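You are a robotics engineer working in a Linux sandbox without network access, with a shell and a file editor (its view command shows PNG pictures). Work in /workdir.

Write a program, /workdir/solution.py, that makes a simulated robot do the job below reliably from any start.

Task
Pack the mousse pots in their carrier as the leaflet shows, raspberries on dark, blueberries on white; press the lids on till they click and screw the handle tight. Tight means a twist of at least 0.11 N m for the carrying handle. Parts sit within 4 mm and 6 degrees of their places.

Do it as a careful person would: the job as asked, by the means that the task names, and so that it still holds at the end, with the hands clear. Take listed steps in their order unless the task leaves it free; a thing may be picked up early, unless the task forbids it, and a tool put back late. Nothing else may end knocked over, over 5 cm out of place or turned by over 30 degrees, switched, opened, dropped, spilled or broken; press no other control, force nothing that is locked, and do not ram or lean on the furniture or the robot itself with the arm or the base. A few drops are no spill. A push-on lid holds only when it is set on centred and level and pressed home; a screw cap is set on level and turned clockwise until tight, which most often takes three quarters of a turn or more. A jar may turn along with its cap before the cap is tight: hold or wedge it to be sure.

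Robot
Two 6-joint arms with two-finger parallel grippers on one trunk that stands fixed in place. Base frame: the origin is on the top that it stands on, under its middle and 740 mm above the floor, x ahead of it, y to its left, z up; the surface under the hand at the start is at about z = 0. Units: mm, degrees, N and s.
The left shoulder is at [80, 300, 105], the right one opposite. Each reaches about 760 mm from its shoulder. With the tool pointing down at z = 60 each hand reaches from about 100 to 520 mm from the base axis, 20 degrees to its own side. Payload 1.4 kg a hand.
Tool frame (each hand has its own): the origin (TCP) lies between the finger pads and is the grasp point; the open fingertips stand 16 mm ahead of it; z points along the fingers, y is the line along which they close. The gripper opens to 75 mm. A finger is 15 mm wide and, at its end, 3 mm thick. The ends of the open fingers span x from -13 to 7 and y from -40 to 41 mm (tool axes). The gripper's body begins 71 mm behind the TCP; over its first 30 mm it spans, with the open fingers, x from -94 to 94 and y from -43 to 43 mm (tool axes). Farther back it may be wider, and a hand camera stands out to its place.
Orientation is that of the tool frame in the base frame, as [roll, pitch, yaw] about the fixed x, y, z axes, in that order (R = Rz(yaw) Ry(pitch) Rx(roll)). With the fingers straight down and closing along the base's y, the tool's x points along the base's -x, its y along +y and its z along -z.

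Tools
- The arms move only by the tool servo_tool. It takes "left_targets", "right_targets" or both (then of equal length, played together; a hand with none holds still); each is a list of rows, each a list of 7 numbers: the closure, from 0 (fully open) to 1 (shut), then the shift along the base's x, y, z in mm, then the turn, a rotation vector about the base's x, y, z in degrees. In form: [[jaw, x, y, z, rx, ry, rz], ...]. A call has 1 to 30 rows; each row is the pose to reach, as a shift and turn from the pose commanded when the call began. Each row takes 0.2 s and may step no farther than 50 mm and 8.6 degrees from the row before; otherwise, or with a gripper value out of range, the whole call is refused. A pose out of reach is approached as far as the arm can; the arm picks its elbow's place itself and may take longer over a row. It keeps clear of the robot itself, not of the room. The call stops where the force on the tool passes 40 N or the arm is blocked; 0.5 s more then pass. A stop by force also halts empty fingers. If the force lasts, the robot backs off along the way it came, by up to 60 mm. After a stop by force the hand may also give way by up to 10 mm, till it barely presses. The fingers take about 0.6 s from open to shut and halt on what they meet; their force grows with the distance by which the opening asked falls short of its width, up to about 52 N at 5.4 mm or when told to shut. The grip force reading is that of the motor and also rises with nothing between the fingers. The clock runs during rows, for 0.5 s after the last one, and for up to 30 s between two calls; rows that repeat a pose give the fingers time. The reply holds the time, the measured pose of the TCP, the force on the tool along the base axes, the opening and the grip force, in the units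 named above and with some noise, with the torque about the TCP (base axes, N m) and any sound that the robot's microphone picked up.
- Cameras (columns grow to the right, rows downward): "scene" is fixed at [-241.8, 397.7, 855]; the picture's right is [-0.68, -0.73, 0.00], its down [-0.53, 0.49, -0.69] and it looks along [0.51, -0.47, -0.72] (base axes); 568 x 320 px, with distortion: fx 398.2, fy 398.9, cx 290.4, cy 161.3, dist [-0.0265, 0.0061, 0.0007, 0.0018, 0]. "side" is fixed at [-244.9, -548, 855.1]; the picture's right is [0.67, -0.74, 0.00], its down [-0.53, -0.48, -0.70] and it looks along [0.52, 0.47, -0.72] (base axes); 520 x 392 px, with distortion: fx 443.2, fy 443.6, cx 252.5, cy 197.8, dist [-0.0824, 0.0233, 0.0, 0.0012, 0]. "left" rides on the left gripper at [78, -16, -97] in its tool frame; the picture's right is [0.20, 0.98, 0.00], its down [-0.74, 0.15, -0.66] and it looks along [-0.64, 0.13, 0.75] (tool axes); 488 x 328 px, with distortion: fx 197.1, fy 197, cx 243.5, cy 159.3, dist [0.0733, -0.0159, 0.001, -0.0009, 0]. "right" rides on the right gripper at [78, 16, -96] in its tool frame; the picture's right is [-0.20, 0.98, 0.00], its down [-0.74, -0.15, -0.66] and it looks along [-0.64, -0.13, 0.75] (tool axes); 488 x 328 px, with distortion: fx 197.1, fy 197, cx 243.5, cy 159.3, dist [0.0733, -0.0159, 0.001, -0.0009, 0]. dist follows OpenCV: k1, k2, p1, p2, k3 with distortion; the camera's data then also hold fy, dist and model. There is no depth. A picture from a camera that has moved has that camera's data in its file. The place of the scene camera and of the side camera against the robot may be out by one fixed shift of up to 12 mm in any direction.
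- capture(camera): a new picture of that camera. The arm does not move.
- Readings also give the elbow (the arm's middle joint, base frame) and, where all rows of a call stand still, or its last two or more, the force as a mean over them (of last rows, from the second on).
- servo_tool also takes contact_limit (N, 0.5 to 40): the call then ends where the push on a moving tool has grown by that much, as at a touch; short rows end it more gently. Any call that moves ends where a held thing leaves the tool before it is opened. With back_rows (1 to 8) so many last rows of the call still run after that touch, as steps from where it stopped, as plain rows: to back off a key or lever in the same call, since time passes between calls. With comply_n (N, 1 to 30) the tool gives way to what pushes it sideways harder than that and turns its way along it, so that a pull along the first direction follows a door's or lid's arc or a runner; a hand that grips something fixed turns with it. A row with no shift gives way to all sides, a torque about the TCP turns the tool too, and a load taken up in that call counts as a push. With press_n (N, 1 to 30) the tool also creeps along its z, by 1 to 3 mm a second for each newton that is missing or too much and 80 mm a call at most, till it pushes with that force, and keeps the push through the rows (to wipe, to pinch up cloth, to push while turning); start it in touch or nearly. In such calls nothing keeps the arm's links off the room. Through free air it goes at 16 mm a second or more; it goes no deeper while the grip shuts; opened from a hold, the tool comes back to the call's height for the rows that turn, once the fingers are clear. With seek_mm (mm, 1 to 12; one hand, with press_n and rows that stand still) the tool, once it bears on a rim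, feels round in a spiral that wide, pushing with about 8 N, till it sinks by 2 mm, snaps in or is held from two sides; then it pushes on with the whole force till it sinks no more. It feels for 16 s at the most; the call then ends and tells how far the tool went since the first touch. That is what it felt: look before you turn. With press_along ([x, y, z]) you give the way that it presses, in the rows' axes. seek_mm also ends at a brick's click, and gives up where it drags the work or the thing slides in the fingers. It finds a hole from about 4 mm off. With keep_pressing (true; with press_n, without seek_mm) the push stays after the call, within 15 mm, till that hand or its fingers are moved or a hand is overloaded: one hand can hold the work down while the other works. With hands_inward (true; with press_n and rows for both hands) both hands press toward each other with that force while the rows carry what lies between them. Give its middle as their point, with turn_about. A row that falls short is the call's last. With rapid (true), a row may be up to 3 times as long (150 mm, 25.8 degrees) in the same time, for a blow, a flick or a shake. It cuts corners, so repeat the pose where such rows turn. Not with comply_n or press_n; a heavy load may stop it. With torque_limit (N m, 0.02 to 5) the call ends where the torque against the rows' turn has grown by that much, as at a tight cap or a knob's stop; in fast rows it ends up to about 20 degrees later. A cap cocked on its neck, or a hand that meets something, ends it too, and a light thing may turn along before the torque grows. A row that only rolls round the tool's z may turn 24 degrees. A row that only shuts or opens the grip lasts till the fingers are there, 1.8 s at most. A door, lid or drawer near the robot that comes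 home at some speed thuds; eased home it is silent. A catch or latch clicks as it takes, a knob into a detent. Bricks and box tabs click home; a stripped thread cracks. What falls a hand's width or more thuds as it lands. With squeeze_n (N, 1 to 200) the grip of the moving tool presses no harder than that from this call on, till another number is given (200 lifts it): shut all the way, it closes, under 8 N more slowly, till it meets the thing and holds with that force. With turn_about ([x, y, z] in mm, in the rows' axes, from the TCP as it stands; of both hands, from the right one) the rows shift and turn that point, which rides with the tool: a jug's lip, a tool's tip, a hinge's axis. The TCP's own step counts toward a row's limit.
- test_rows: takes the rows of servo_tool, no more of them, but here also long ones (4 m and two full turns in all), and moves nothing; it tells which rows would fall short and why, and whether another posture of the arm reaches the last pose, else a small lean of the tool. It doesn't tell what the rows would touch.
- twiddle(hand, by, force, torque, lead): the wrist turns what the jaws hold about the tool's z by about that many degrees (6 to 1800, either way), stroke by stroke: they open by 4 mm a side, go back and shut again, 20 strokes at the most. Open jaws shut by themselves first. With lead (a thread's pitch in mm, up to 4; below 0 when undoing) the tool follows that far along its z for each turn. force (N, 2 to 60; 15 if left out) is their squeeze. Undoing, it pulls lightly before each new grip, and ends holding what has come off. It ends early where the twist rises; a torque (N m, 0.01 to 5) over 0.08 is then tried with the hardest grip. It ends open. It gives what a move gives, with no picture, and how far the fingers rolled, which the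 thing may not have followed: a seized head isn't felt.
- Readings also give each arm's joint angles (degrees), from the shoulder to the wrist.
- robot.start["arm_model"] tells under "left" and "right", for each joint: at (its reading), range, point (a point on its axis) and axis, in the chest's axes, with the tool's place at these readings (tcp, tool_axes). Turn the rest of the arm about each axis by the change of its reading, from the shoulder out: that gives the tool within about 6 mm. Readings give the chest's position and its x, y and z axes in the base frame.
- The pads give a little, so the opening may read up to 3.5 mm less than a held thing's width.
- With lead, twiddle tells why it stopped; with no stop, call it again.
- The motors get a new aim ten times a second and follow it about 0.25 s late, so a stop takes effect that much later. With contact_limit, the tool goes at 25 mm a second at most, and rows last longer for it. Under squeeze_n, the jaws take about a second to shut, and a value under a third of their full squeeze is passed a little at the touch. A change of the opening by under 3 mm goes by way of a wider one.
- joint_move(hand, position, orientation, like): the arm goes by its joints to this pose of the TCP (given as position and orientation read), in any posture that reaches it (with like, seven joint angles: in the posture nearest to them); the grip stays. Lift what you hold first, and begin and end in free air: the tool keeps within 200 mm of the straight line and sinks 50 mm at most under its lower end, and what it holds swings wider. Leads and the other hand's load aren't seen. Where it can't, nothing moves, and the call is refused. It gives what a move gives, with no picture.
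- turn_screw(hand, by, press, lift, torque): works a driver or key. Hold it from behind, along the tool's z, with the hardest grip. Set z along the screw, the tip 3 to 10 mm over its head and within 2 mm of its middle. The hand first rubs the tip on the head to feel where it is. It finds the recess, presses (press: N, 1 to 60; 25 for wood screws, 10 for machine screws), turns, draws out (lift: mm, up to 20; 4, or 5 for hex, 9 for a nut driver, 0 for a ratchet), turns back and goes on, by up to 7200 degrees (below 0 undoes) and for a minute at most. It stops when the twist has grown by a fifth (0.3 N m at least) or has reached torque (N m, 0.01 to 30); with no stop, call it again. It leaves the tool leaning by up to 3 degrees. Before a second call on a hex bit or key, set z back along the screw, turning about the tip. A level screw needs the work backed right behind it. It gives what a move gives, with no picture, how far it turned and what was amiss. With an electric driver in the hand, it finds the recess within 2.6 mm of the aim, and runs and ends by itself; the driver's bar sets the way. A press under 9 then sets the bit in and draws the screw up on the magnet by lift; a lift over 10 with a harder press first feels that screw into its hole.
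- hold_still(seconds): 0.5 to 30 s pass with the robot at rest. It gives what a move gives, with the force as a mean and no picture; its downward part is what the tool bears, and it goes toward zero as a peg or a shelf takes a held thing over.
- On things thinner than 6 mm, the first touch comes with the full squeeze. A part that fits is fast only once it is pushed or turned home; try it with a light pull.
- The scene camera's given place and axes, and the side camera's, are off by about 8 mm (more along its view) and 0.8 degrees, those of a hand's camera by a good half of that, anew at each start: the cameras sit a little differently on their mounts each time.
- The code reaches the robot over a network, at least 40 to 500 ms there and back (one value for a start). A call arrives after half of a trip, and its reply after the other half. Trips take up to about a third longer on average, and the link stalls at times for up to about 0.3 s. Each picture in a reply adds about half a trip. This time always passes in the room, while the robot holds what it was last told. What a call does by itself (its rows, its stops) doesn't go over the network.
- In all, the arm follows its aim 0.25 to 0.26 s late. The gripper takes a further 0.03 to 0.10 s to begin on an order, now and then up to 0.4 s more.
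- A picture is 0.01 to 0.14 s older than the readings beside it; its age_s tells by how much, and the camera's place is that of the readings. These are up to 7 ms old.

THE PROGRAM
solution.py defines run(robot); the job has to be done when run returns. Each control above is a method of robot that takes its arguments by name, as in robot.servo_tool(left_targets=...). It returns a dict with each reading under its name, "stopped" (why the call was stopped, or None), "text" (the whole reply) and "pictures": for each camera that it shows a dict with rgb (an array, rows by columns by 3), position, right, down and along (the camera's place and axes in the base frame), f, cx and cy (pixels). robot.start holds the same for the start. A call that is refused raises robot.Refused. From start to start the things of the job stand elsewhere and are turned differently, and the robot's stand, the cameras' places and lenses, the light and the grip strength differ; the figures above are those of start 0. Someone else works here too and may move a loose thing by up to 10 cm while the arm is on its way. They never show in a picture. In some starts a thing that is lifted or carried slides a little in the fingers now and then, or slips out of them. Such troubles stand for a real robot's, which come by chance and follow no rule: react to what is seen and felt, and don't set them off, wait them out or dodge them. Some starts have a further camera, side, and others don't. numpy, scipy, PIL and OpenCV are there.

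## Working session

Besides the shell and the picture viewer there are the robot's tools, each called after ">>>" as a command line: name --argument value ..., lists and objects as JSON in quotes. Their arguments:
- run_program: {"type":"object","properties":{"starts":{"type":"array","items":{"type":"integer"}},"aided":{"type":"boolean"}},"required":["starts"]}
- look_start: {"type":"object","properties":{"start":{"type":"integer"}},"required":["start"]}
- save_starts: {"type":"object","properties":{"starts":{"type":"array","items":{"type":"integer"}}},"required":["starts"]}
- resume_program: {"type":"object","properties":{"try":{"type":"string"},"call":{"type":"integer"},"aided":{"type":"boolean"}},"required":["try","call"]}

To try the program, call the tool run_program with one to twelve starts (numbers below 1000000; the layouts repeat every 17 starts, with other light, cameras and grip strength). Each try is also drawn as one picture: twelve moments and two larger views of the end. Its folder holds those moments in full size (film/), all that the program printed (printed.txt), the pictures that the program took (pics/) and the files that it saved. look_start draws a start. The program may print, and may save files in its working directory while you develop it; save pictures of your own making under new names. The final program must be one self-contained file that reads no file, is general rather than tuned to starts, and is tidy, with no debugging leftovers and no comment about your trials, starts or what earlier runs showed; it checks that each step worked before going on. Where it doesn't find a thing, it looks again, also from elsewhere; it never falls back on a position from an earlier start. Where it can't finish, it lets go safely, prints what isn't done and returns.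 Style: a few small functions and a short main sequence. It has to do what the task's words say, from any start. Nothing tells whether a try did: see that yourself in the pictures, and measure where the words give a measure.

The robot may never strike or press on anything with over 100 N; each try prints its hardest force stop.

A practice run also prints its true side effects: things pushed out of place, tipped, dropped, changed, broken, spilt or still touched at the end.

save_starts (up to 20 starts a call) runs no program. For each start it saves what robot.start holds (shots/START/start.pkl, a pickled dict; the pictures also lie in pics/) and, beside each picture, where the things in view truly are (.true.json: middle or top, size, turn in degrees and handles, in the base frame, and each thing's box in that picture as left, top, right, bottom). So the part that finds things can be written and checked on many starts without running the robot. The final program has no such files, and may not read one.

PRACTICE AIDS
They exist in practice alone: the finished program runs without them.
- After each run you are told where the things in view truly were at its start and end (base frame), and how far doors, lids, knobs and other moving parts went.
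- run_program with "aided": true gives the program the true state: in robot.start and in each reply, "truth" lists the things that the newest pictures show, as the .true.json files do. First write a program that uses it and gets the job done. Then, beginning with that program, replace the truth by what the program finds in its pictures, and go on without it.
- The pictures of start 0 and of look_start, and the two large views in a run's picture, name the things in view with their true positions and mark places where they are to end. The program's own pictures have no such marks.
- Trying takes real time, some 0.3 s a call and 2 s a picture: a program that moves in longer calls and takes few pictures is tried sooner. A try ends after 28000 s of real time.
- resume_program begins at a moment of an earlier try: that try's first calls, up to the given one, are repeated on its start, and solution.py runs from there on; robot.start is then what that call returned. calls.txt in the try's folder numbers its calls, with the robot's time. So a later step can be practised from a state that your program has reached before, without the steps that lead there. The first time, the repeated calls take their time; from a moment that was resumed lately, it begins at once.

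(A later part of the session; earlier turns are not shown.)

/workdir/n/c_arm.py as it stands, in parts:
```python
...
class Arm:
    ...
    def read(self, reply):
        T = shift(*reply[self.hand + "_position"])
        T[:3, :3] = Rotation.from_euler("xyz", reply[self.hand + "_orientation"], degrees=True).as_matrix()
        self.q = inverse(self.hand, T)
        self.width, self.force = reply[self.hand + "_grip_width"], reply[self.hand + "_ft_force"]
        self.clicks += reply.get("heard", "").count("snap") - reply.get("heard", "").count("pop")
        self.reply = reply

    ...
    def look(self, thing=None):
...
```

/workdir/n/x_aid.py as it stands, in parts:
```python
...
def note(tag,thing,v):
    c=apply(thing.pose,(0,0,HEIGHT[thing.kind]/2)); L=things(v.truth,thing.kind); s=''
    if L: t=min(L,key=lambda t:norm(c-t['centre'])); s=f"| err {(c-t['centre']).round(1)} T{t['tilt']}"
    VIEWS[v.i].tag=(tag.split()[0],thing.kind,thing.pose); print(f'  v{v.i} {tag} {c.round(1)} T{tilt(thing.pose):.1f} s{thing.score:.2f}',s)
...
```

```bash
cd /workdir && cat n/g_cal.py n/h_plan.py n/x_aid.py
```

```text
# ---------------------------------------------------------------- calibration

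def look_from(arm, point, yaw, roll=0):
    """A picture from high over a point, or from as near to it as the arm comes with ease."""
    away = (point - shoulder(arm.hand)) * (1, 1, 0)
    point = point + away * (np.clip(norm(away), 180, 470) / norm(away) - 1)
    arm.visit(arm.raised(tool(point, yaw) @ turn(x=roll)))
    return arm.look()


def survey(arm):
    side = SIDE[arm.hand]
    stops = (300, 240, 85), (330, 280, 10), (280, 280, -85), (240, 90, -130), (270, 90, 20)
    return [look_from(arm, np.array([x, y * side, 0]), yaw * side) for x, y, yaw in stops]


def calibrate_mount(arm):
    """Finds where the camera sits on the hand from the outline of the fingers."""
    arm.travel(tool(shoulder(arm.hand) + (300, 0, 225), 0, 60))
    view = arm.look()
    view.free[:250] = 1
    shape = fingers(75)
    guess = slide(view, shape, arm.pose, 20)
    arm.mount = inv(fit([view], shape, guess, (12, 12, 12, 7, 7, 7), guess, (12, 8, 5, 3, 2, 2))[0]) @ view.pose


def carrier_views(arm, carrier, views):
    """Looks at the carrier from several sides; gives the joint angles and its pose in the camera for each."""
    centre, sights = carrier[:3, 3], []
    toward = heading(centre - shoulder(arm.hand))
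    for yaw, back, z, roll in ((-60, 40, 0, 0), (-30, 110, 0, 12), (0, 20, 210, -12), (0, 130, 0, 0), (30, 60, 200, 12), (60, 60, 0, 0)):
        view = look_from(arm, apply(shift(*centre[:2]) @ turn(z=toward + yaw), (-back, 0, z)), toward + yaw, roll)
        shape = SHAPES["carrier"]
        seen, found = fit([view], shape, slide(view, shape, carrier, 24), (40, 40, 40, 10, 10, 10), None, (12, 8, 5, 3, 2, 2))
        print('cal', arm.hand, round(found, 2), to_vector(inv(carrier) @ seen).round(1))  #D
        if found > 0.55:
            sights.append((arm.q, inv(arm.pose) @ seen))
        views.append(view)
    return sights


def calibrate_arms(arms, sights, carrier):
    """Finds the errors of both arms' readings that make all their sights of the level carrier agree."""
    def placed(x):
        return carrier @ shift(x[0], x[1]) @ turn(z=x[2])

    def misfit(x):
        out, back = [x[3:]], inv(placed(x))
        for arm, errors in zip(arms, np.split(x[3:], 2)):
            arm.set_errors(errors)
            out += [to_vector(back @ arm.pose_at(q) @ T) / (0.6, 0.6, 0.6, 0.2, 0.2, 0.2) for q, T in sights[arm]]
        return np.concatenate(out)

    x = least_squares(misfit, np.zeros(3 + 2 * len(ERROR_SPREAD)), method="lm", ftol=1e-3).x
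    r = misfit(x)  #D
    print('calib', x.round(1), r[40:].reshape(-1, 6).std(0).round(2))  #D
    if min(map(len, sights.values())) < 4 or abs(misfit(x)).max() > 5:
        raise Trouble("the views of the carrier don't agree")
    return placed(x)


def get_bearings(arms):
    """Looks over the table with both hands, calibrates them on the carrier, and gives the scene."""
    views = []
    for arm in arms:
        arm.set_errors(0)
        arm.rise()
        calibrate_mount(arm)
    for arm in arms:
        views += survey(arm)
        arm.board_hue = board_hue([view for view in views if view.arm is arm])
    carrier = find_carrier(views)
    carrier = calibrate_arms(arms, {arm: carrier_views(arm, carrier, views) for arm in arms[::-1]}, carrier)
    for view in views:
        view.pose = view.arm.pose_at(view.q) @ view.arm.mount
    scene = arms[0].scene = arms[1].scene = Scene(views, carrier)
    return scene


# ---------------------------------------------------------------- planning

# grasp: the tool in the thing's frame; goal: the thing's new pose; final: whether that is its seat.
Move = namedtuple("Move", "arm thing grasp opening goal final")
DICE = np.random.default_rng(0)
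SPINS = np.array([turn(z=yaw) for yaw in range(0, 360, 10)])
GRIPS = [(22, 0, 0), (14, 0, 0), (12, 2, 1), (12, -2, 1), (8, 0, 1), (10, 4, 2.5), (10, -4, 2.5),
         (10, 0, 4.5), (8, 6, 4), (8, -6, 4), (8, 7, 5.5), (8, -6, 5.5), (10, 0, 7.5)]


def letting_go(width):
    """The opening that frees a thing; any wider and the fingers would wedge in a pot's mouth."""
    return np.clip(1.22 * width, 18, 75)


def efforts(arm, poses, opening, without=None, rise=HOVER):
    """How awkward each pose is for a hand; infinite where it is out of reach or hemmed in."""
    costs = np.full(len(poses), np.inf)
    for i, T in enumerate(poses):
        if T[2, 2] < -0.3 and abs(T[2, 1]) < 0.5:
            q, high = arm.joints_for(T), arm.joints_for(lifted(T, rise))
            slack = min(margin(q), margin(high))
            if slack > 2:
                slant = 10 * (1 + T[2, :3] @ (0.26, 0, 0.97))
                elbow = (STEADY_ELBOW / min(q[2], high[2])) ** 6 + (min(q[1], 0) / 42) ** 4
                costs[i] = 2 / slack + slant + elbow + (q[4] / 45) ** 2 + (q[5] / 75) ** 2
    within = np.flatnonzero(costs < np.inf)
    if len(within):
        gaps = arm.gaps([poses[i] for i in within], opening, without)
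        costs[within] += np.where(gaps.min(1) > 0, 0.2 * np.exp(-abs(gaps) / 6).sum(1) / np.size(opening), np.inf)
    return costs


def cheapest(costs, n):
    return [i for i in np.argsort(costs)[:n] if costs[i] < np.inf]


def first_reached(arms, poses, costs):
    """The arm and the pose that cost least and have a clear way, or twice None; costs holds a row for each arm."""
    for i in cheapest(np.ravel(costs), 100):
        arm, T = arms[i // len(poses)], poses[i % len(poses)]
        if arm.reaches(T):
            return arm, T
    return None, None


def look_at(arms, point, height, before, thing=None):
    """A list of one view of a point, with the TCP at a height and from another side than those before, or of none."""
    poses, costs = [], []
    for yaw, lean, aside in product(range(0, 360, 15), (-20, -10, 0, 10, 20, 30, 45), (0, 1)):
        T = tool((0, 0, height), yaw, lean)
        eye, ray = apply(T, (78, 0, -97)), (T @ turn(y=lean / 8 - 22 + 7 * aside))[:3, 2]
        sight = ray * (point[2] - eye[2]) / ray[2]
        poses.append(shift(*(point - sight - eye)) @ T)
        again = sum(5 * np.exp(-(norm(point - sight - view.pose[:3, 3]) / 70) ** 2) for view in before)
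        hidden = arms[0].scene.clearance(point - np.geomspace(9, 140, 12)[None, :, None] * sight / norm(sight), thing) < 8
        costs.append(again + 0.7 * hidden.sum() + norm(sight) / 60 + aside)
    costs = [efforts(arm, poses, 75, rise=0) + costs + (abs(arm.q - PARKED).max() < 10) for arm in arms]
    arm, T = first_reached(arms, poses, costs)
    if not arm:
        return []
    arm.opening = 75
    arm.visit(T)
    return [arm.look(thing)]


def free_spots(scene):
    """The roomiest level spot of each part of the board, with its distance from all things."""
    points = apply(scene.board, np.dstack([*np.mgrid[-125:126:14, -335:336:12], np.zeros((18, 56))]))
    room = np.minimum(box_distance(abs(apply(inv(scene.carrier), points)[..., :2]) - 88), 100)
    for thing in scene.things:
        room = np.minimum(room, thing.distance(points))
    parts = [np.s_[i:i + 9, j:j + 8] for i in (0, 9) for j in range(0, 56, 8)]
    return [(points[part].reshape(-1, 3)[room[part].argmax()], room[part].max()) for part in parts if room[part].max() > 50]


def goals(scene, thing, may_pack):
    """Where a thing may go, as (place, attitude, penalty): its seat, or a free spot to be gripped anew from."""
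    if may_pack and 0 in thing.spec.tips and ("berry" not in thing.kind or tilt(thing.pose) < 10):
        yield scene.carrier @ thing.seat, np.eye(4), 0
    nearer = shoulder("left" if scene.carrier[1, 3] > 0 else "right")
    for (point, room), tip in product(free_spots(scene), thing.spec.tips):
        detour = max(norm(point - nearer) - 430, 0) / 30 + norm(point - thing.middle) / 300 + (100 - room) / 40
        for signed in {tip, -tip}:
            yield shift(*point), resting(thing.kind, (0, 0), 0, signed), 6 + thing.attempts + detour + tip / 6


def easiest_move(arms, thing, places, whim, room, aside, short):
    """The easiest way to grip a thing and set it down.

    The fingers open by `room` more than its width, and close `aside` of and `short` of the usual place on it.
    """
    spec, queue, puts = thing.spec, [], {}
    closing = spec.width + np.linspace(0, room, 3)
    for a, lean in product(range(2), range(-180, 180, 5)):
        grasp = tool((0, 0, spec.grip), 0, lean) @ shift(aside, 0, -spec.depth - short)
        poses = thing.pose @ SPINS @ grasp
        costs = efforts(arms[a], poses, closing, None if spec in BY_STEM else thing) + poses[:, :3, 0] @ whim[a]
        stud_unseen = max(inv(lifted(grasp))[0, 3] - 60, 0) ** 2 / 100 * (thing.kind == "handle")
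        queue += [(costs[i] + (place[2] or stud_unseen), a, lean, p, i, -1, grasp)
                  for i in cheapest(costs, 8) for p, place in enumerate(places)]
    heapq.heapify(queue)
    arms[0].barred, arms[1].barred = [], []
    while queue:
        cost, a, lean, p, i, j, grasp = heapq.heappop(queue)
        arm, (place, attitude, penalty) = arms[a], places[p]
        if j < 0:
            if (a, lean, p) not in puts:
                puts[a, lean, p] = efforts(arm, place @ SPINS @ attitude @ grasp, letting_go(spec.width), thing)
            for j in cheapest(puts[a, lean, p], 8):
                heapq.heappush(queue, (cost + puts[a, lean, p][j], a, lean, p, i, j, grasp))
            continue
        move = Move(arm, thing, SPINS[i] @ grasp, spec.width + room, place @ SPINS[j] @ attitude @ inv(SPINS[i]), not penalty)
        if all(arm.reaches(lifted(T @ move.grasp), T @ move.grasp, play=4 - short / 2) for T in (thing.pose, move.goal)):
            print(f' plan {arm.hand} cost {cost:.1f} lean {lean} room {room} inset {aside},{short} goal {move.goal[:3,3].round()} tip {tilt(attitude):.0f} n {len(puts)}', *[arm.joints_for(T @ move.grasp).round() for T in (thing.pose, move.goal)])  #D
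            return move


def plan(scene, arms, thing, may_pack):
    """A move for a thing: with a narrower or shallower grip where it is hemmed in, and another one after a failure."""
    whim = DICE.normal(0, min(thing.failures, 4), (2, 3))
    specs = [KINDS[thing.kind]] + BY_STEM * (thing.kind == "handle" and tilt(thing.pose) > 20)
    for grip, thing.spec in product(GRIPS, specs):
        if grip not in GRIPS[:2] and "berry" in thing.kind:  # however it lies, it can be lifted clear like an upright one
            thing.pose = shift(*thing.middle) @ shift(z=-thing.spec.middle)
        else:
            places = list(goals(scene, thing, may_pack))
        if move := easiest_move(arms, thing, places, whim, *grip):
            return move
    raise Trouble(f"there is no way to grip the {thing.kind}")




np.set_printoptions(suppress=True,linewidth=200,precision=2)
NAMES={'pot carrier':'carrier','dark mousse pot':'dark pot','white mousse pot':'white pot','raspberry':'raspberry','blueberry':'blueberry','dome lid':'lid','carrying handle':'handle'}
import pickle,builtins,types,time,resource
T0=time.time(); CAP=80
LOG=[]; CALLS=[None]
def print(*a,**k):
    s=' '.join(map(str,a))
    if not LOG: return builtins.print(*a,**k)
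    LOG[0].write(s+'\n'); LOG[0].flush()
    if s.startswith('STEP'): LOG[1]+=1
    if s.startswith(('Trying','Stopped','Traceback','DONE')): builtins.print(LOG[1],s.replace('Trying again: ','')[:900])
class Spy:
    def __init__(s,r): s.r=r; s.start=r.start; s.Refused=r.Refused; s.truth=r.start.get('truth'); s.n=0; LOG[:]=open('log.txt','w'),0
    def __getattr__(s,n):
        def f(**k):
            r=getattr(s.r,n)(**k); s.n+=1; CALLS.append((n,k,{a:b for a,b in r.items() if a not in('pictures','truth')}))
            if n=='capture': s.truth=r.get('truth')
            elif n!='test_rows' and (r.get('heard') or r['stopped'] or 'out of reach' in r['text'] or 'leant' in r['text']): print(f'  ! #{s.n}',extra(r)[:200])
            return r
        return f
def tpose(t): return shift(*t['centre'][:2],t['foot_top_z'][0]+24*('carrier' in t['name']))@turn(z=(t['yaw']+45)%90-45)
def things(T,k): return [t for t in T or [] if NAMES.get(t['name'])==k]
STD=('position','orientation','ft_force','mean force','torque','grip_width','gripper_force','joint angles','elbow','joints allow','chest','time_s')
def extra(r): return (' | '.join(l for l in r['text'].split('\n') if not any(s in l.split(':')[0] and len(l.split(':')[0])<55 for s in STD))).replace('the force on the tool changed by as much as was asked','touch').replace("; the commanded pose now lies on the row's line, as far along as the tool got",'')
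def say(a,tag,T=None):
    r=a.reply; h=a.hand
    print(f"  #{a.robot.n} t{r['time_s']:.0f} {tag}",a.pose[:3,3].round(1) if T is None else np.r_[a.error(T),to_vector(a.pose@inv(T))[3:]].round(1),'F',r[h+'_ft_force'],'w',a.width,'c',a.clicks)
HEIGHT={'dark pot':58,'white pot':58,'raspberry':20,'blueberry':17,'lid':32,'handle':114}
def note(tag,thing,v):
    c=apply(thing.pose,(0,0,HEIGHT[thing.kind]/2)); L=things(v.truth,thing.kind); s=''
    if L: t=min(L,key=lambda t:norm(c-t['centre'])); s=f"| err {(c-t['centre']).round(1)} T{t['tilt']}"
    VIEWS[v.i].tag=(tag.split()[0],thing.kind,thing.pose); print(f'  v{v.i} {tag} {c.round(1)} T{tilt(thing.pose):.1f} s{thing.score:.2f}',s)
def note_carrier(scene,seen,score,v):
    L=things(v.truth,'carrier'); print(f'    carrier s{score:.2f}',np.r_[(seen-scene.carrier)[:3,3],to_vector(inv(scene.carrier)@seen)[5]].round(1),'| err',(seen-tpose(L[0]))[:3,3].round(1) if L else '')
def note_scene(scene): print('SCENE',scene.carrier[:2,3].round(1),round(heading(scene.carrier[:,0])),*[f'{t.kind[0]}{t.middle.round()}T{tilt(t.pose):.0f}s{t.score:.2f}' for t in scene.things])
VIEWS=[]
_look=Arm.look
def look(self,thing=None):
    v=_look(self,thing); v.truth=self.robot.truth; v.i=len(VIEWS); sc=self.scene
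    VIEWS.append(types.SimpleNamespace(i=v.i,hand=self.hand,q=v.q,width=self.width,n=self.robot.n,truth=v.truth,tag='',lens={k:x for k,x in v.picture.items() if k!='rgb'},
      state=sc and dict(carrier=sc.carrier,things=[(t.kind,t.pose,t.score,t.seat if t.packed else None) for t in sc.things],held=self.held and sc.things.index(self.held),in_hand=self.in_hand)))
    if time.time()-T0>CAP*60: raise KeyError('CAP')
    return v
Arm.look=look
def dump(robot,arms,**k):
    sc=arms[0].scene; pickle.dump(CALLS,open('calls.pkl','wb'))
    pickle.dump(dict(k,board=sc and sc.board,room=sc and sc.room.astype('f2'),truth=robot.start.get('truth'),arms=[{k:v for k,v in a.__dict__.items() if k not in('robot','reply','other','scene','held')} for a in arms],
      views=[v.__dict__ for v in VIEWS]),open('data.pkl','wb')); print('rss',resource.getrusage(0).ru_maxrss//1024,'cpu',round(time.process_time()),'wall',round(time.time()-T0))


def restore(robot,S):
    arms=[]; r=robot.hold_still(seconds=0.5); sc=Scene.__new__(Scene); st=S['state']; robot.n+=S['n']
    sc.carrier,sc.board,sc.room,sc.things=st['carrier'],S['board'],S['room'].astype('f4'),[]
    for (k,P,s,seat),pl in zip(st['things'],sum(LEAFLET.values(),[])):
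        t=Thing(k,pl); t.pose,t.score,t.packed=P,s,seat is not None; sc.things.append(t)
    for x in S['arms']:
        a=Arm.__new__(Arm); a.__dict__.update(x); a.robot=robot; a.clicks=sum(t.packed and t.kind=='lid' for t in sc.things)*(not arms); a.read(r); a.aim=a.q; a.scene=sc; a.held=None; a.opening=a.width; arms.append(a)
        if a.hand==S['hand'] and st['held'] is not None: a.held=sc.things[st['held']]; a.in_hand=st['in_hand']; a.opening=0
    arms[0].other,arms[1].other=arms[::-1]
    return sc,arms

def true_off(v,th,arm):
    if not v.truth or not things(v.truth,th.kind): return ''
    t=min(things(v.truth,th.kind),key=lambda t:norm(th.middle-t['centre'])); C=tpose(things(v.truth,'carrier')[0])
    P=[p['centre'] for k in('dark pot','white pot') for p in things(v.truth,k)] if th.kind[-3:] in('rry','lid') else [apply(C,(*w,0)) for w in WELLS+[(0,0)]]
    return f"true {min((np.subtract(t['centre'],p)[:2] for p in P),key=norm).round(1)} z{t['centre'][2]} T{t['tilt']}"

def give_up(scene,thing):
    print('Stopped: GIVE UP',thing.kind); raise KeyError
```

```bash
cd /workdir && cat n/i_do.py
```

```text
# ---------------------------------------------------------------- handling

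def seek(scene, arms, thing):
    """Looks from above till a thing is seen: where it was last, then ever farther off."""
    stops = np.array([[*product((80, 230, 380, 500), range(-680, 851, 170), [CLEAR_HEIGHT])]])
    stops = sorted(stops[scene.clearance(stops) > 0][:, :2], key=lambda xy: norm(xy - thing.middle[:2]))
    stops, views = [thing.middle[:2]] * 2 + stops, []
    while stops and len(views) < 50:
        xy = stops.pop(0)
        new = look_at(arms, np.r_[xy, max(thing.middle[2], 0)], CLEAR_HEIGHT + 25, views, thing)
        views += new
        scene.update(views[-3:])
        if new and thing.score > SURE:
            if norm(thing.middle[:2] - xy) < 40:
                return new
            stops.insert(0, thing.middle[:2])
    raise Trouble(f"a {thing.kind} can't be found")


def seek_missing(scene, arms):
    """Looks for what has not been seen yet, so that no hand runs into it."""
    for thing in scene.things:
        if thing.score < SURE:
            with suppress(Trouble):
                seek(scene, arms, thing)


def close_view(arms, thing, before):
    top = -bottom(thing.kind, DOWN @ thing.pose)
    return look_at(arms, thing.middle, top + 35, before, thing)


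def inspect(scene, arms, thing):
    """Finds a thing's pose; from close by and several sides unless it plainly stands upright."""
    views = seek(scene, arms, thing)
    for n in range(5):
        pose, thing.score = recognise(scene, views, thing.kind, thing.middle[:2])
        if thing.score > SURE - 0.05:
            thing.pose = pose
        elif n >= 2:
            note('none', thing, views[-1])  #D
            raise Trouble(f"what looked like a {thing.kind} is none")
        note('seen', thing, views[-1])  #D
        if n == 4 or tilt(thing.pose) < 3 and thing.score > 0.6 - 0.1 * n and "berry" not in thing.kind:
            break
        views += close_view(arms, thing, views)
    if "pot" in thing.kind and tilt(thing.pose) > 60:
        thing.pose = mouth_first(views[-4:], thing)
    if "berry" in thing.kind:
        thing.pose = berry_pose(views[-4:], thing)


def sight_seat(scene, views, thing, least=-1):
    """Where these views show a thing's seat, by the well, pot or stud there; the scene follows the carrier."""
    shape = scene.carrier_shape(without=thing)
    seen, score = best_fit(views, shape, [scene.carrier], LEVEL)
    note_carrier(scene, seen, score, views[-1])  #D
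    if score < SURE - 0.05 or norm((seen - scene.carrier)[:3, 3]) > 9:
        raise Trouble("the carrier is not where it was")
    scene.move_carrier(seen)
    near = parts_at(shape[1:], thing.seat[:2, 3]) + [part for part in shape if not part[1]]
    seen, score = fit(views, near, seen, UPRIGHT, reaches=(4, 2, 2))
    print(f'    local s{score:.2f}', (seen @ thing.seat)[:3, 3], 'must' * (least > 0))  #D
    if score < least:
        raise Mishap("a place in the carrier is not as it should be")
    return seen @ thing.seat


def review(scene, arms):
    """Looks for the carrier from high up, in case it was moved."""
    views = []
    for height in (200, 220, 180, 200, 180):
        views += look_at(arms, scene.carrier[:3, 3], height, views)
        if not views:
            continue
        guess = find_carrier(views)
        guess = guess @ turn(z=90 * round(heading((inv(guess) @ scene.carrier)[:, 0]) / 90))
        seen, score = best_fit(views, scene.carrier_shape(), [scene.carrier, guess], LEVEL)
        note_carrier(scene, seen, score, views[-1])  #D
        if score > SURE:
            return scene.move_carrier(seen)
    raise Trouble("the carrier can't be found")


def release(arm, opening):
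    """Opens the fingers and draws them away upward."""
    arm.held = None
    arm.grip(opening)
    arm.line(lifted(arm.pose), 8)


def pick(move):
    arm, thing, spec = move.arm, move.thing, move.thing.spec
    arm.opening = move.opening
    arm.visit(lifted(thing.pose @ move.grasp))
    seen, thing.score = fit([arm.look(thing)], SHAPES[thing.kind], thing.pose, UPRIGHT, reaches=(6, 3, 2, 2))
    if thing.score < SURE - 0.1:
        note('gone', thing, VIEWS[-1])  #D
        raise Trouble(f"the {thing.kind} is no longer where it was")
    thing.pose, grasp = seen, seen @ move.grasp
    note('hover', thing, VIEWS[-1])  #D
    arm.align(lifted(grasp, 30))
    if arm.feel(grasp) < 7:
        arm.settle(grasp)
    say(arm, 'round', grasp)  #D
    if norm(arm.error(grasp)) < 6:
        arm.grip(0, squeeze_n=spec.squeeze)
    say(arm, 'grip', grasp)  #D
    if abs(arm.width - spec.width) > 5:
        release(arm, move.opening)
        raise Trouble(f"the fingers missed the {thing.kind}")
    in_hand = inv(arm.pose) @ seen
    arm.held, arm.origin = thing, arm.pose
    arm.in_hand = shift(y=-apply(in_hand, (0, 0, spec.grip))[1]) @ in_hand
    thing.pose = arm.pose @ arm.in_hand; note('gripped', thing, arm.look())  #D
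    arm.line(lifted(arm.pose), 15)


def check_grip(view):
    """Sees whether the held thing has slid down or swung between the fingers."""
    arm, thing = view.arm, view.arm.held
    axes = shift(*apply(thing.pose, (0, 0, thing.spec.grip))) @ turn(z=heading(arm.pose[:, 1]) - 90)
    views, shape = [View(view.picture, view.pose, "pot" in thing.kind)], SHAPES[thing.kind]
    swing = 0.01 if "berry" in thing.kind else 8
    guesses = [axes @ shift(z=-drop) @ turn(y=swing * k) @ inv(axes) @ thing.pose for drop in (0, 6) for k in range(-2, 3)]
    seen, score = best_fit(views, shape, guesses, (0.5, 0.1, 4, 0.3, swing / 2, 0.1), axes)
    still = fit(views, shape, thing.pose, [0.01] * 6, reaches=(4, 2, 2))[1]
    old = thing.pose  #D
    if score > max(still + thing.spec.doubt, 0.5):
        thing.pose, arm.in_hand = seen, inv(arm.pose) @ seen
    note(f'held {score:.2f}/{still:.2f} {to_vector(inv(axes) @ seen @ inv(old) @ axes).round(1)}', thing, view)  #D


def insert(scene, move):
    """Eases the held thing into its place in the carrier; where it lands on the lip, it is tried a little aside."""
    arm, thing, spec, clicks = move.arm, move.thing, move.thing.spec, move.arm.clicks
    spin = inv(scene.carrier @ thing.seat) @ move.goal
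    arm.visit(arm.raised(move.goal @ inv(arm.in_hand)))
    view = arm.look()
    if view.quality(move.goal[:3, 3]).item():
        sight_seat(scene, [view], thing)
    for attempt in range(14):
        arm.line(lifted(scene.carrier @ thing.seat @ spin @ inv(arm.in_hand)))
        view = arm.look()
        check_grip(view)
        goal = sight_seat(scene, [view], thing, 0.08 if spec.seat > 10 else -1) @ spin
        target = shift(*apply(turn(z=137 * attempt), (1.1 * max(attempt - 0.7, 0) ** 0.5, 0, 0))) @ goal @ inv(arm.in_hand)
        arm.align(shift(z=spec.lip + 5) @ target)
        if arm.feel(shift(z=spec.lip - 6.5) @ target) < 4 or arm.clicks > clicks:
            say(arm, 'lip', target)  #D
            if thing.kind == "lid":
                push_till_click(arm, target, clicks)
            else:
                arm.feel(shift(z=-spec.push) @ target)
            if spec.push < 0:
                arm.settle(shift(z=-spec.push) @ target)
            say(arm, 'down', target)  #D
            return release(arm, letting_go(arm.width))
        say(arm, 'MISS', target)  #D
    raise Mishap(f"the {thing.kind} doesn't go into its place")


def push_till_click(arm, T, clicks):
    """Pushes down from T, ever harder unless the hand skids; eases off slowly, for an overhanging carrier rocks."""
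    depth, start = -4, arm.error(T)
    while arm.clicks <= clicks and arm.force[2] < 16 and depth < 40 and norm((arm.error(T) - start)[:2]) < 4:
        depth += 4
        arm.command(between([arm.aim, arm.joints_for(shift(z=-depth) @ T)], 4))
        say(arm, f'push {depth}', T)  #D
    while arm.force[2] > 3 and depth > 0:
        depth -= 2
        arm.command(between([arm.aim, arm.joints_for(shift(z=-depth) @ T)], 3))
        say(arm, f'push {depth}', T)  #D


def press_lid(arms, lid):
    """Presses on the middle of a lid with shut fingers."""
    poses = [tool(apply(lid.pose, (0, 0, 32)), *way) @ inv(shift(*FINGERTIP)) for way in product(range(0, 360, 15), range(0, 50, 10))]
    arm, on_top = first_reached(arms, poses, [efforts(arm, poses, 0, lid, rise=25) for arm in arms])
    if arm:
        arm.opening = 0
        arm.visit(lifted(on_top, 25))
        arm.align(shift(z=8) @ on_top)
        say(arm, 'PRESS', on_top)  #D
        push_till_click(arm, on_top, arm.clicks)
        arm.line(lifted(on_top, 25), 15)


def all_latched(scene, arms):
    """Whether as many lids have clicked and not popped off again as are on."""
    return sum(arm.clicks for arm in arms) >= len(scene.packed("lid"))


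def latch_lids(scene, arms):
    """Presses on the lids, the latest first, till all are latched."""
    untried = scene.packed("lid")
    while not all_latched(scene, arms):
        if not untried:
            scene.packed("lid")[-1].packed = False
            raise Trouble("a lid doesn't click")
        press_lid(arms, untried.pop())


def set_down(arm, T):
    arm.visit(lifted(T))
    arm.align(shift(z=8) @ T)
    arm.feel(T)
    say(arm, 'set', T)  #D
    release(arm, letting_go(arm.width))


def free_hands(arms):
    """Puts what is carried back where it came from, and lifts the hands clear."""
    for arm in arms:
        if arm.held:
            set_down(arm, arm.origin)
        elif not arm.opening:
            arm.grip(letting_go(arm.width))
        arm.rise()


def check_seat(scene, arms, thing, views):
    """Sees whether a thing is in its seat; from several sides if in doubt or if it is a berry, which nothing guides."""
    if thing.kind == "lid" and all_latched(scene, arms):
        return
    berry, seats = "berry" in thing.kind, [scene.carrier @ thing.seat]
    in_sight = [(np.maximum(points, (-99, -99, -thing.spec.seat)), colour) for points, colour in SHAPES[thing.kind]]
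    for _ in range(3 - len(views)):
        if berry or best_fit(views, in_sight, seats, UPRIGHT)[1] < SURE:
            views += close_view(arms, thing, views)
    seen, score = best_fit(views, in_sight, seats, UPRIGHT)
    thing.pose, thing.score = seen, score  #D
    for v in views: note('seat', thing, v)  #D
    thing.score = 1  #D
    for view in views:
        view.hide(SHAPES[thing.kind], seen)
    off = norm((seen - sight_seat(scene, views, thing))[:2, 3])
    print(f'    off {off:.1f}', true_off(views[-1], thing, None))  #D
    thing.pose = seen
    if score < SURE - 0.15 or off > (min(1.75 + 0.25 * thing.failures, 3.2) if berry else 6):
        thing.packed, thing.score = False, score
        raise (Trouble if score > SURE else Mishap)(f"the {thing.kind} is off its place")


def bring(scene, arms, thing, may_pack):
    """Brings a thing to its seat, or to a free spot if it has to be gripped anew or has to leave the carrier."""
    inspect(scene, arms, thing)
    if not may_pack and abs(apply(inv(scene.carrier), thing.middle)[:2]).max() > 100:
        return
    move = plan(scene, arms, thing, may_pack)
    pick(move)
    if move.final:
        insert(scene, move)
        thing.pose, thing.score, thing.packed = scene.carrier @ thing.seat, 1, True
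        check_seat(scene, arms, thing, [move.arm.look(thing)])
    else:
        set_down(move.arm, move.goal @ inv(move.arm.in_hand))


def pack(scene, arms):
    """Packs all things in the leaflet's order; after a mishap, it clears the carrier and checks what is packed."""
    doubtful = scene.uppermost()
    upset = bool(doubtful)
    while waiting := doubtful + [thing for thing in scene.things if not thing.packed]:
        thing = waiting[0]
        if not thing.attempts: print('STEP', thing.kind, thing.seat[:2, 3], arms[0].robot.n)  #D
        thing.attempts += 1
        if thing.failures > 7: give_up(scene, thing); doubtful = []; continue  #D
        if thing.attempts > 24:
            raise Trouble(f"a {thing.kind} could not be packed")
        try:
            if upset:
                free_hands(arms)
                review(scene, arms)
            if thing.packed:
                check_seat(scene, arms, thing, [])
            else:
                bring(scene, arms, thing, may_pack=not doubtful)
            doubtful, upset = doubtful[1:], False
            if not doubtful:
                latch_lids(scene, arms)
        except Trouble as trouble:
            print(f"Trying again: {trouble}.")
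            thing.failures, upset = thing.failures + 1, True
            if isinstance(trouble, Mishap):
                doubtful = [thing] + scene.uppermost()


def stroke_for(scene, arms, handle):
    """The arm and the tool's poses for the longest easy clockwise stroke on the handle."""
    spec, strokes = handle.spec, []
    for arm, lean in product(arms, range(0, 45, 5)):
        grasp = tool((0, 0, spec.grip + 2), 0, lean) @ shift(z=-spec.depth)
        poses = [scene.carrier @ spin @ grasp for spin in SPINS[::-1]] * 2
        costs = efforts(arm, poses, spec.width + 20, handle, rise=0)
        for i, n in product(range(len(SPINS)), range(4, 17, 2)):
            cost = costs[i:i + n + 1].max() - n
            if cost < np.inf and margin(arm.joints_for(lifted(poses[i + n // 2]))) > 2:
                strokes.append((cost, arm, poses[i:i + n + 1]))
    for _, arm, poses in sorted(strokes, key=lambda stroke: stroke[0])[:200]:
        middle = poses[len(poses) // 2]
        if arm.reaches(lifted(middle), poses[0]) and arm.reaches(lifted(middle), poses[-1]):
            print(' stroke', arm.hand, len(poses), round(tilt(DOWN @ middle)), arm.joints_for(poses[0]).round(), arm.joints_for(poses[-1]).round())  #D
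            return arm, poses
    raise Trouble("there is no way to turn the handle")


def screw(scene, arms):
    """Turns the handle stroke by stroke, with a grip that slips before it does harm, till the twist stays high."""
    handle, spec = scene.things[-1], KINDS["handle"]
    arm, poses = stroke_for(scene, arms, handle)
    middle = len(poses) // 2
    arm.opening = spec.width + 20
    arm.visit(lifted(poses[middle]))
    seen, score = best_fit([arm.look(handle)], SHAPES["handle"], [scene.carrier @ handle.seat], UPRIGHT)
    handle.pose, handle.score = seen, score; note('screw', handle, VIEWS[-1]); handle.score = 1  #D
    if score < SURE - 0.1:
        raise Trouble("the handle is not where it was")
    moved = shift(*(seen - scene.carrier)[:2, 3])
    free, pressed = (between([arm.joints_for(shift(z=z) @ moved @ T) for T in poses], 2) for z in (0, -3))
    arm.feel(moved @ poses[middle])
    at, tight, turned = 2 * middle, 0, 0
    while tight < 4 and turned < 2200:
        arm.follow(free[at - 1::-1])
        arm.settle(arm.pose_at(free[0]))
        arm.grip(0, squeeze_n=24)
        if abs(arm.width - spec.width) > 5:
            break
        at, lead, log = 1, arm.aim - free[0], []
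        while tight < 4 and at < len(pressed):
            rows = pressed[at:at + (1 if tight else 3)]
            arm.command(rows + lead / 2)
            twist = arm.reply[arm.hand + "_torque"][2]
            tight = tight + 1 + (twist > 0.3) if twist > 0.18 else 0
            at, turned = at + len(rows), turned + 5 * len(rows)
            log.append(arm.reply[arm.hand + "_torque"][2])  #D
        say(arm, f'stroke {turned} {log}', arm.pose_at(free[at - 1]))  #D
        arm.grip(spec.width + 16)
    arm.follow(free[np.linspace(at - 1, 2 * middle, abs(at - 1 - 2 * middle) + 1, dtype=int)])
    arm.line(lifted(arm.pose), 15)
    if tight < 4:
        raise Trouble("the handle doesn't get tight")


# ---------------------------------------------------------------- the job

def retry(step, *arguments):
    for _ in range(2):
        try:
            return step(*arguments)
        except Trouble as trouble:
            print(f"Trying again: {trouble}.")
    return step(*arguments)


def assemble(scene, arms):
    pack(scene, arms)
    print('STEP screw')  #D
    screw(scene, arms)
    latch_lids(scene, arms)


def stand_back(arms):
    free_hands(arms)
    for arm in arms:
        arm.park()


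def run(robot):
    robot = Spy(robot)  #D
    arms, scene = [Arm(robot, hand) for hand in SIDE], None
    arms[0].other, arms[1].other = arms[::-1]
    try:
        scene = retry(get_bearings, arms)
        note_scene(scene)  #D
        seek_missing(scene, arms)
        note_scene(scene)  #D
        retry(assemble, scene, arms)
        print('DONE')  #D
    except Trouble as trouble:
        left_over = [thing.kind for thing in scene.things if not thing.packed] if scene else LEAFLET
        print(f"Stopped: {trouble}. Not done:", *(f"{kind}," for kind in left_over), "tightening the handle.")
    except Exception:  #D
        import traceback; print(traceback.format_exc())  #D
    dump(robot, arms)  #D
    try:
        retry(stand_back, arms)
    except Trouble as trouble:
        print(f"The arms stay where they are: {trouble}.")
```

```bash
cd /workdir && export OMP_NUM_THREADS=1 OPENBLAS_NUM_THREADS=1 && cp -r n n_bak_1835 && python3 - <<'E'
import re
p='n/i_do.py'; s=open(p).read()
s=s.replace("    thing.pose = arm.pose @ arm.in_hand; note('gripped', thing, arm.look())  #D\n","")
s=s.replace("        at, lead, log = 1, arm.aim - free[0], []\n","        at, lead = 1, arm.aim - free[0]\n        log = []  #D\n")
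open(p,'w').write(s)
E
cat > fin <<'E'
#!/bin/sh
cat n/[a-w]_*.py | grep -v '  #D$' | python3 -c "import sys; sys.stdout.write(sys.stdin.read().rstrip()+'\n')" > ${1:-solution.py}
python3 -c "exec(open('${1:-solution.py}').read())"
E
chmod +x fin && ./fin final.py && wc final.py && awk 'length>120' final.py | wc -l && awk 'length>130' final.py; python3 -m pyflakes final.py; python3 -m pycodestyle --version; cat tools/fake4.py; nproc; free -g
```

```text
 1503  9273 71607 final.py
23
    poses = [fit(views, SHAPES[thing.kind], shift(*thing.middle) @ turn(z=yaw) @ shift(*-thing.middle) @ thing.pose, LEVEL)[0] for yaw in (0, 180)]
    poses = [resting(kind, thing.middle[:2], bottom(kind, thing.pose), *way) for way in [(0, 0), *product(tips, range(0, 360, 12))]]
    for yaw, back, z, roll in ((-60, 40, 0, 0), (-30, 110, 0, 12), (0, 20, 210, -12), (0, 130, 0, 0), (30, 60, 200, 12), (60, 60, 0, 0)):
    poses = [tool(apply(lid.pose, (0, 0, 32)), *way) @ inv(shift(*FINGERTIP)) for way in product(range(0, 360, 15), range(0, 50, 10))]
exec(open('tools/fake2.py').read().split('old.run(F)')[0])
_f=Arm.follow
def follow(self,path,**k):
    if min(map(margin,path))<-2: builtins.print(self.q.round(),np.array(path).round()[::2],self.pose[:3,3],sep='\n'); import traceback; traceback.print_stack(limit=5); sys.exit()
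    return _f(self,path,**k)
Arm.follow=follow
old.run(F)
1
               total        used        free      shared  buff/cache   available
Mem:               3           0           3           0           0           3
Swap:              0           0           0
python3.13: No module named pyflakes
python3.13: No module named pycodestyle
```

```bash
cd /workdir && export OMP_NUM_THREADS=1 OPENBLAS_NUM_THREADS=1 && ./mk && time timeout 550 python3 tools/fake4.py 11 2>&1 | tail -8
```

```text
14 the handle doesn't get tight.
15 the handle doesn't get tight.
16 Stopped: the handle doesn't get tight. Not done: tightening the handle.
real	1m37.305s
user	1m36.934s
sys	0m0.328s
```

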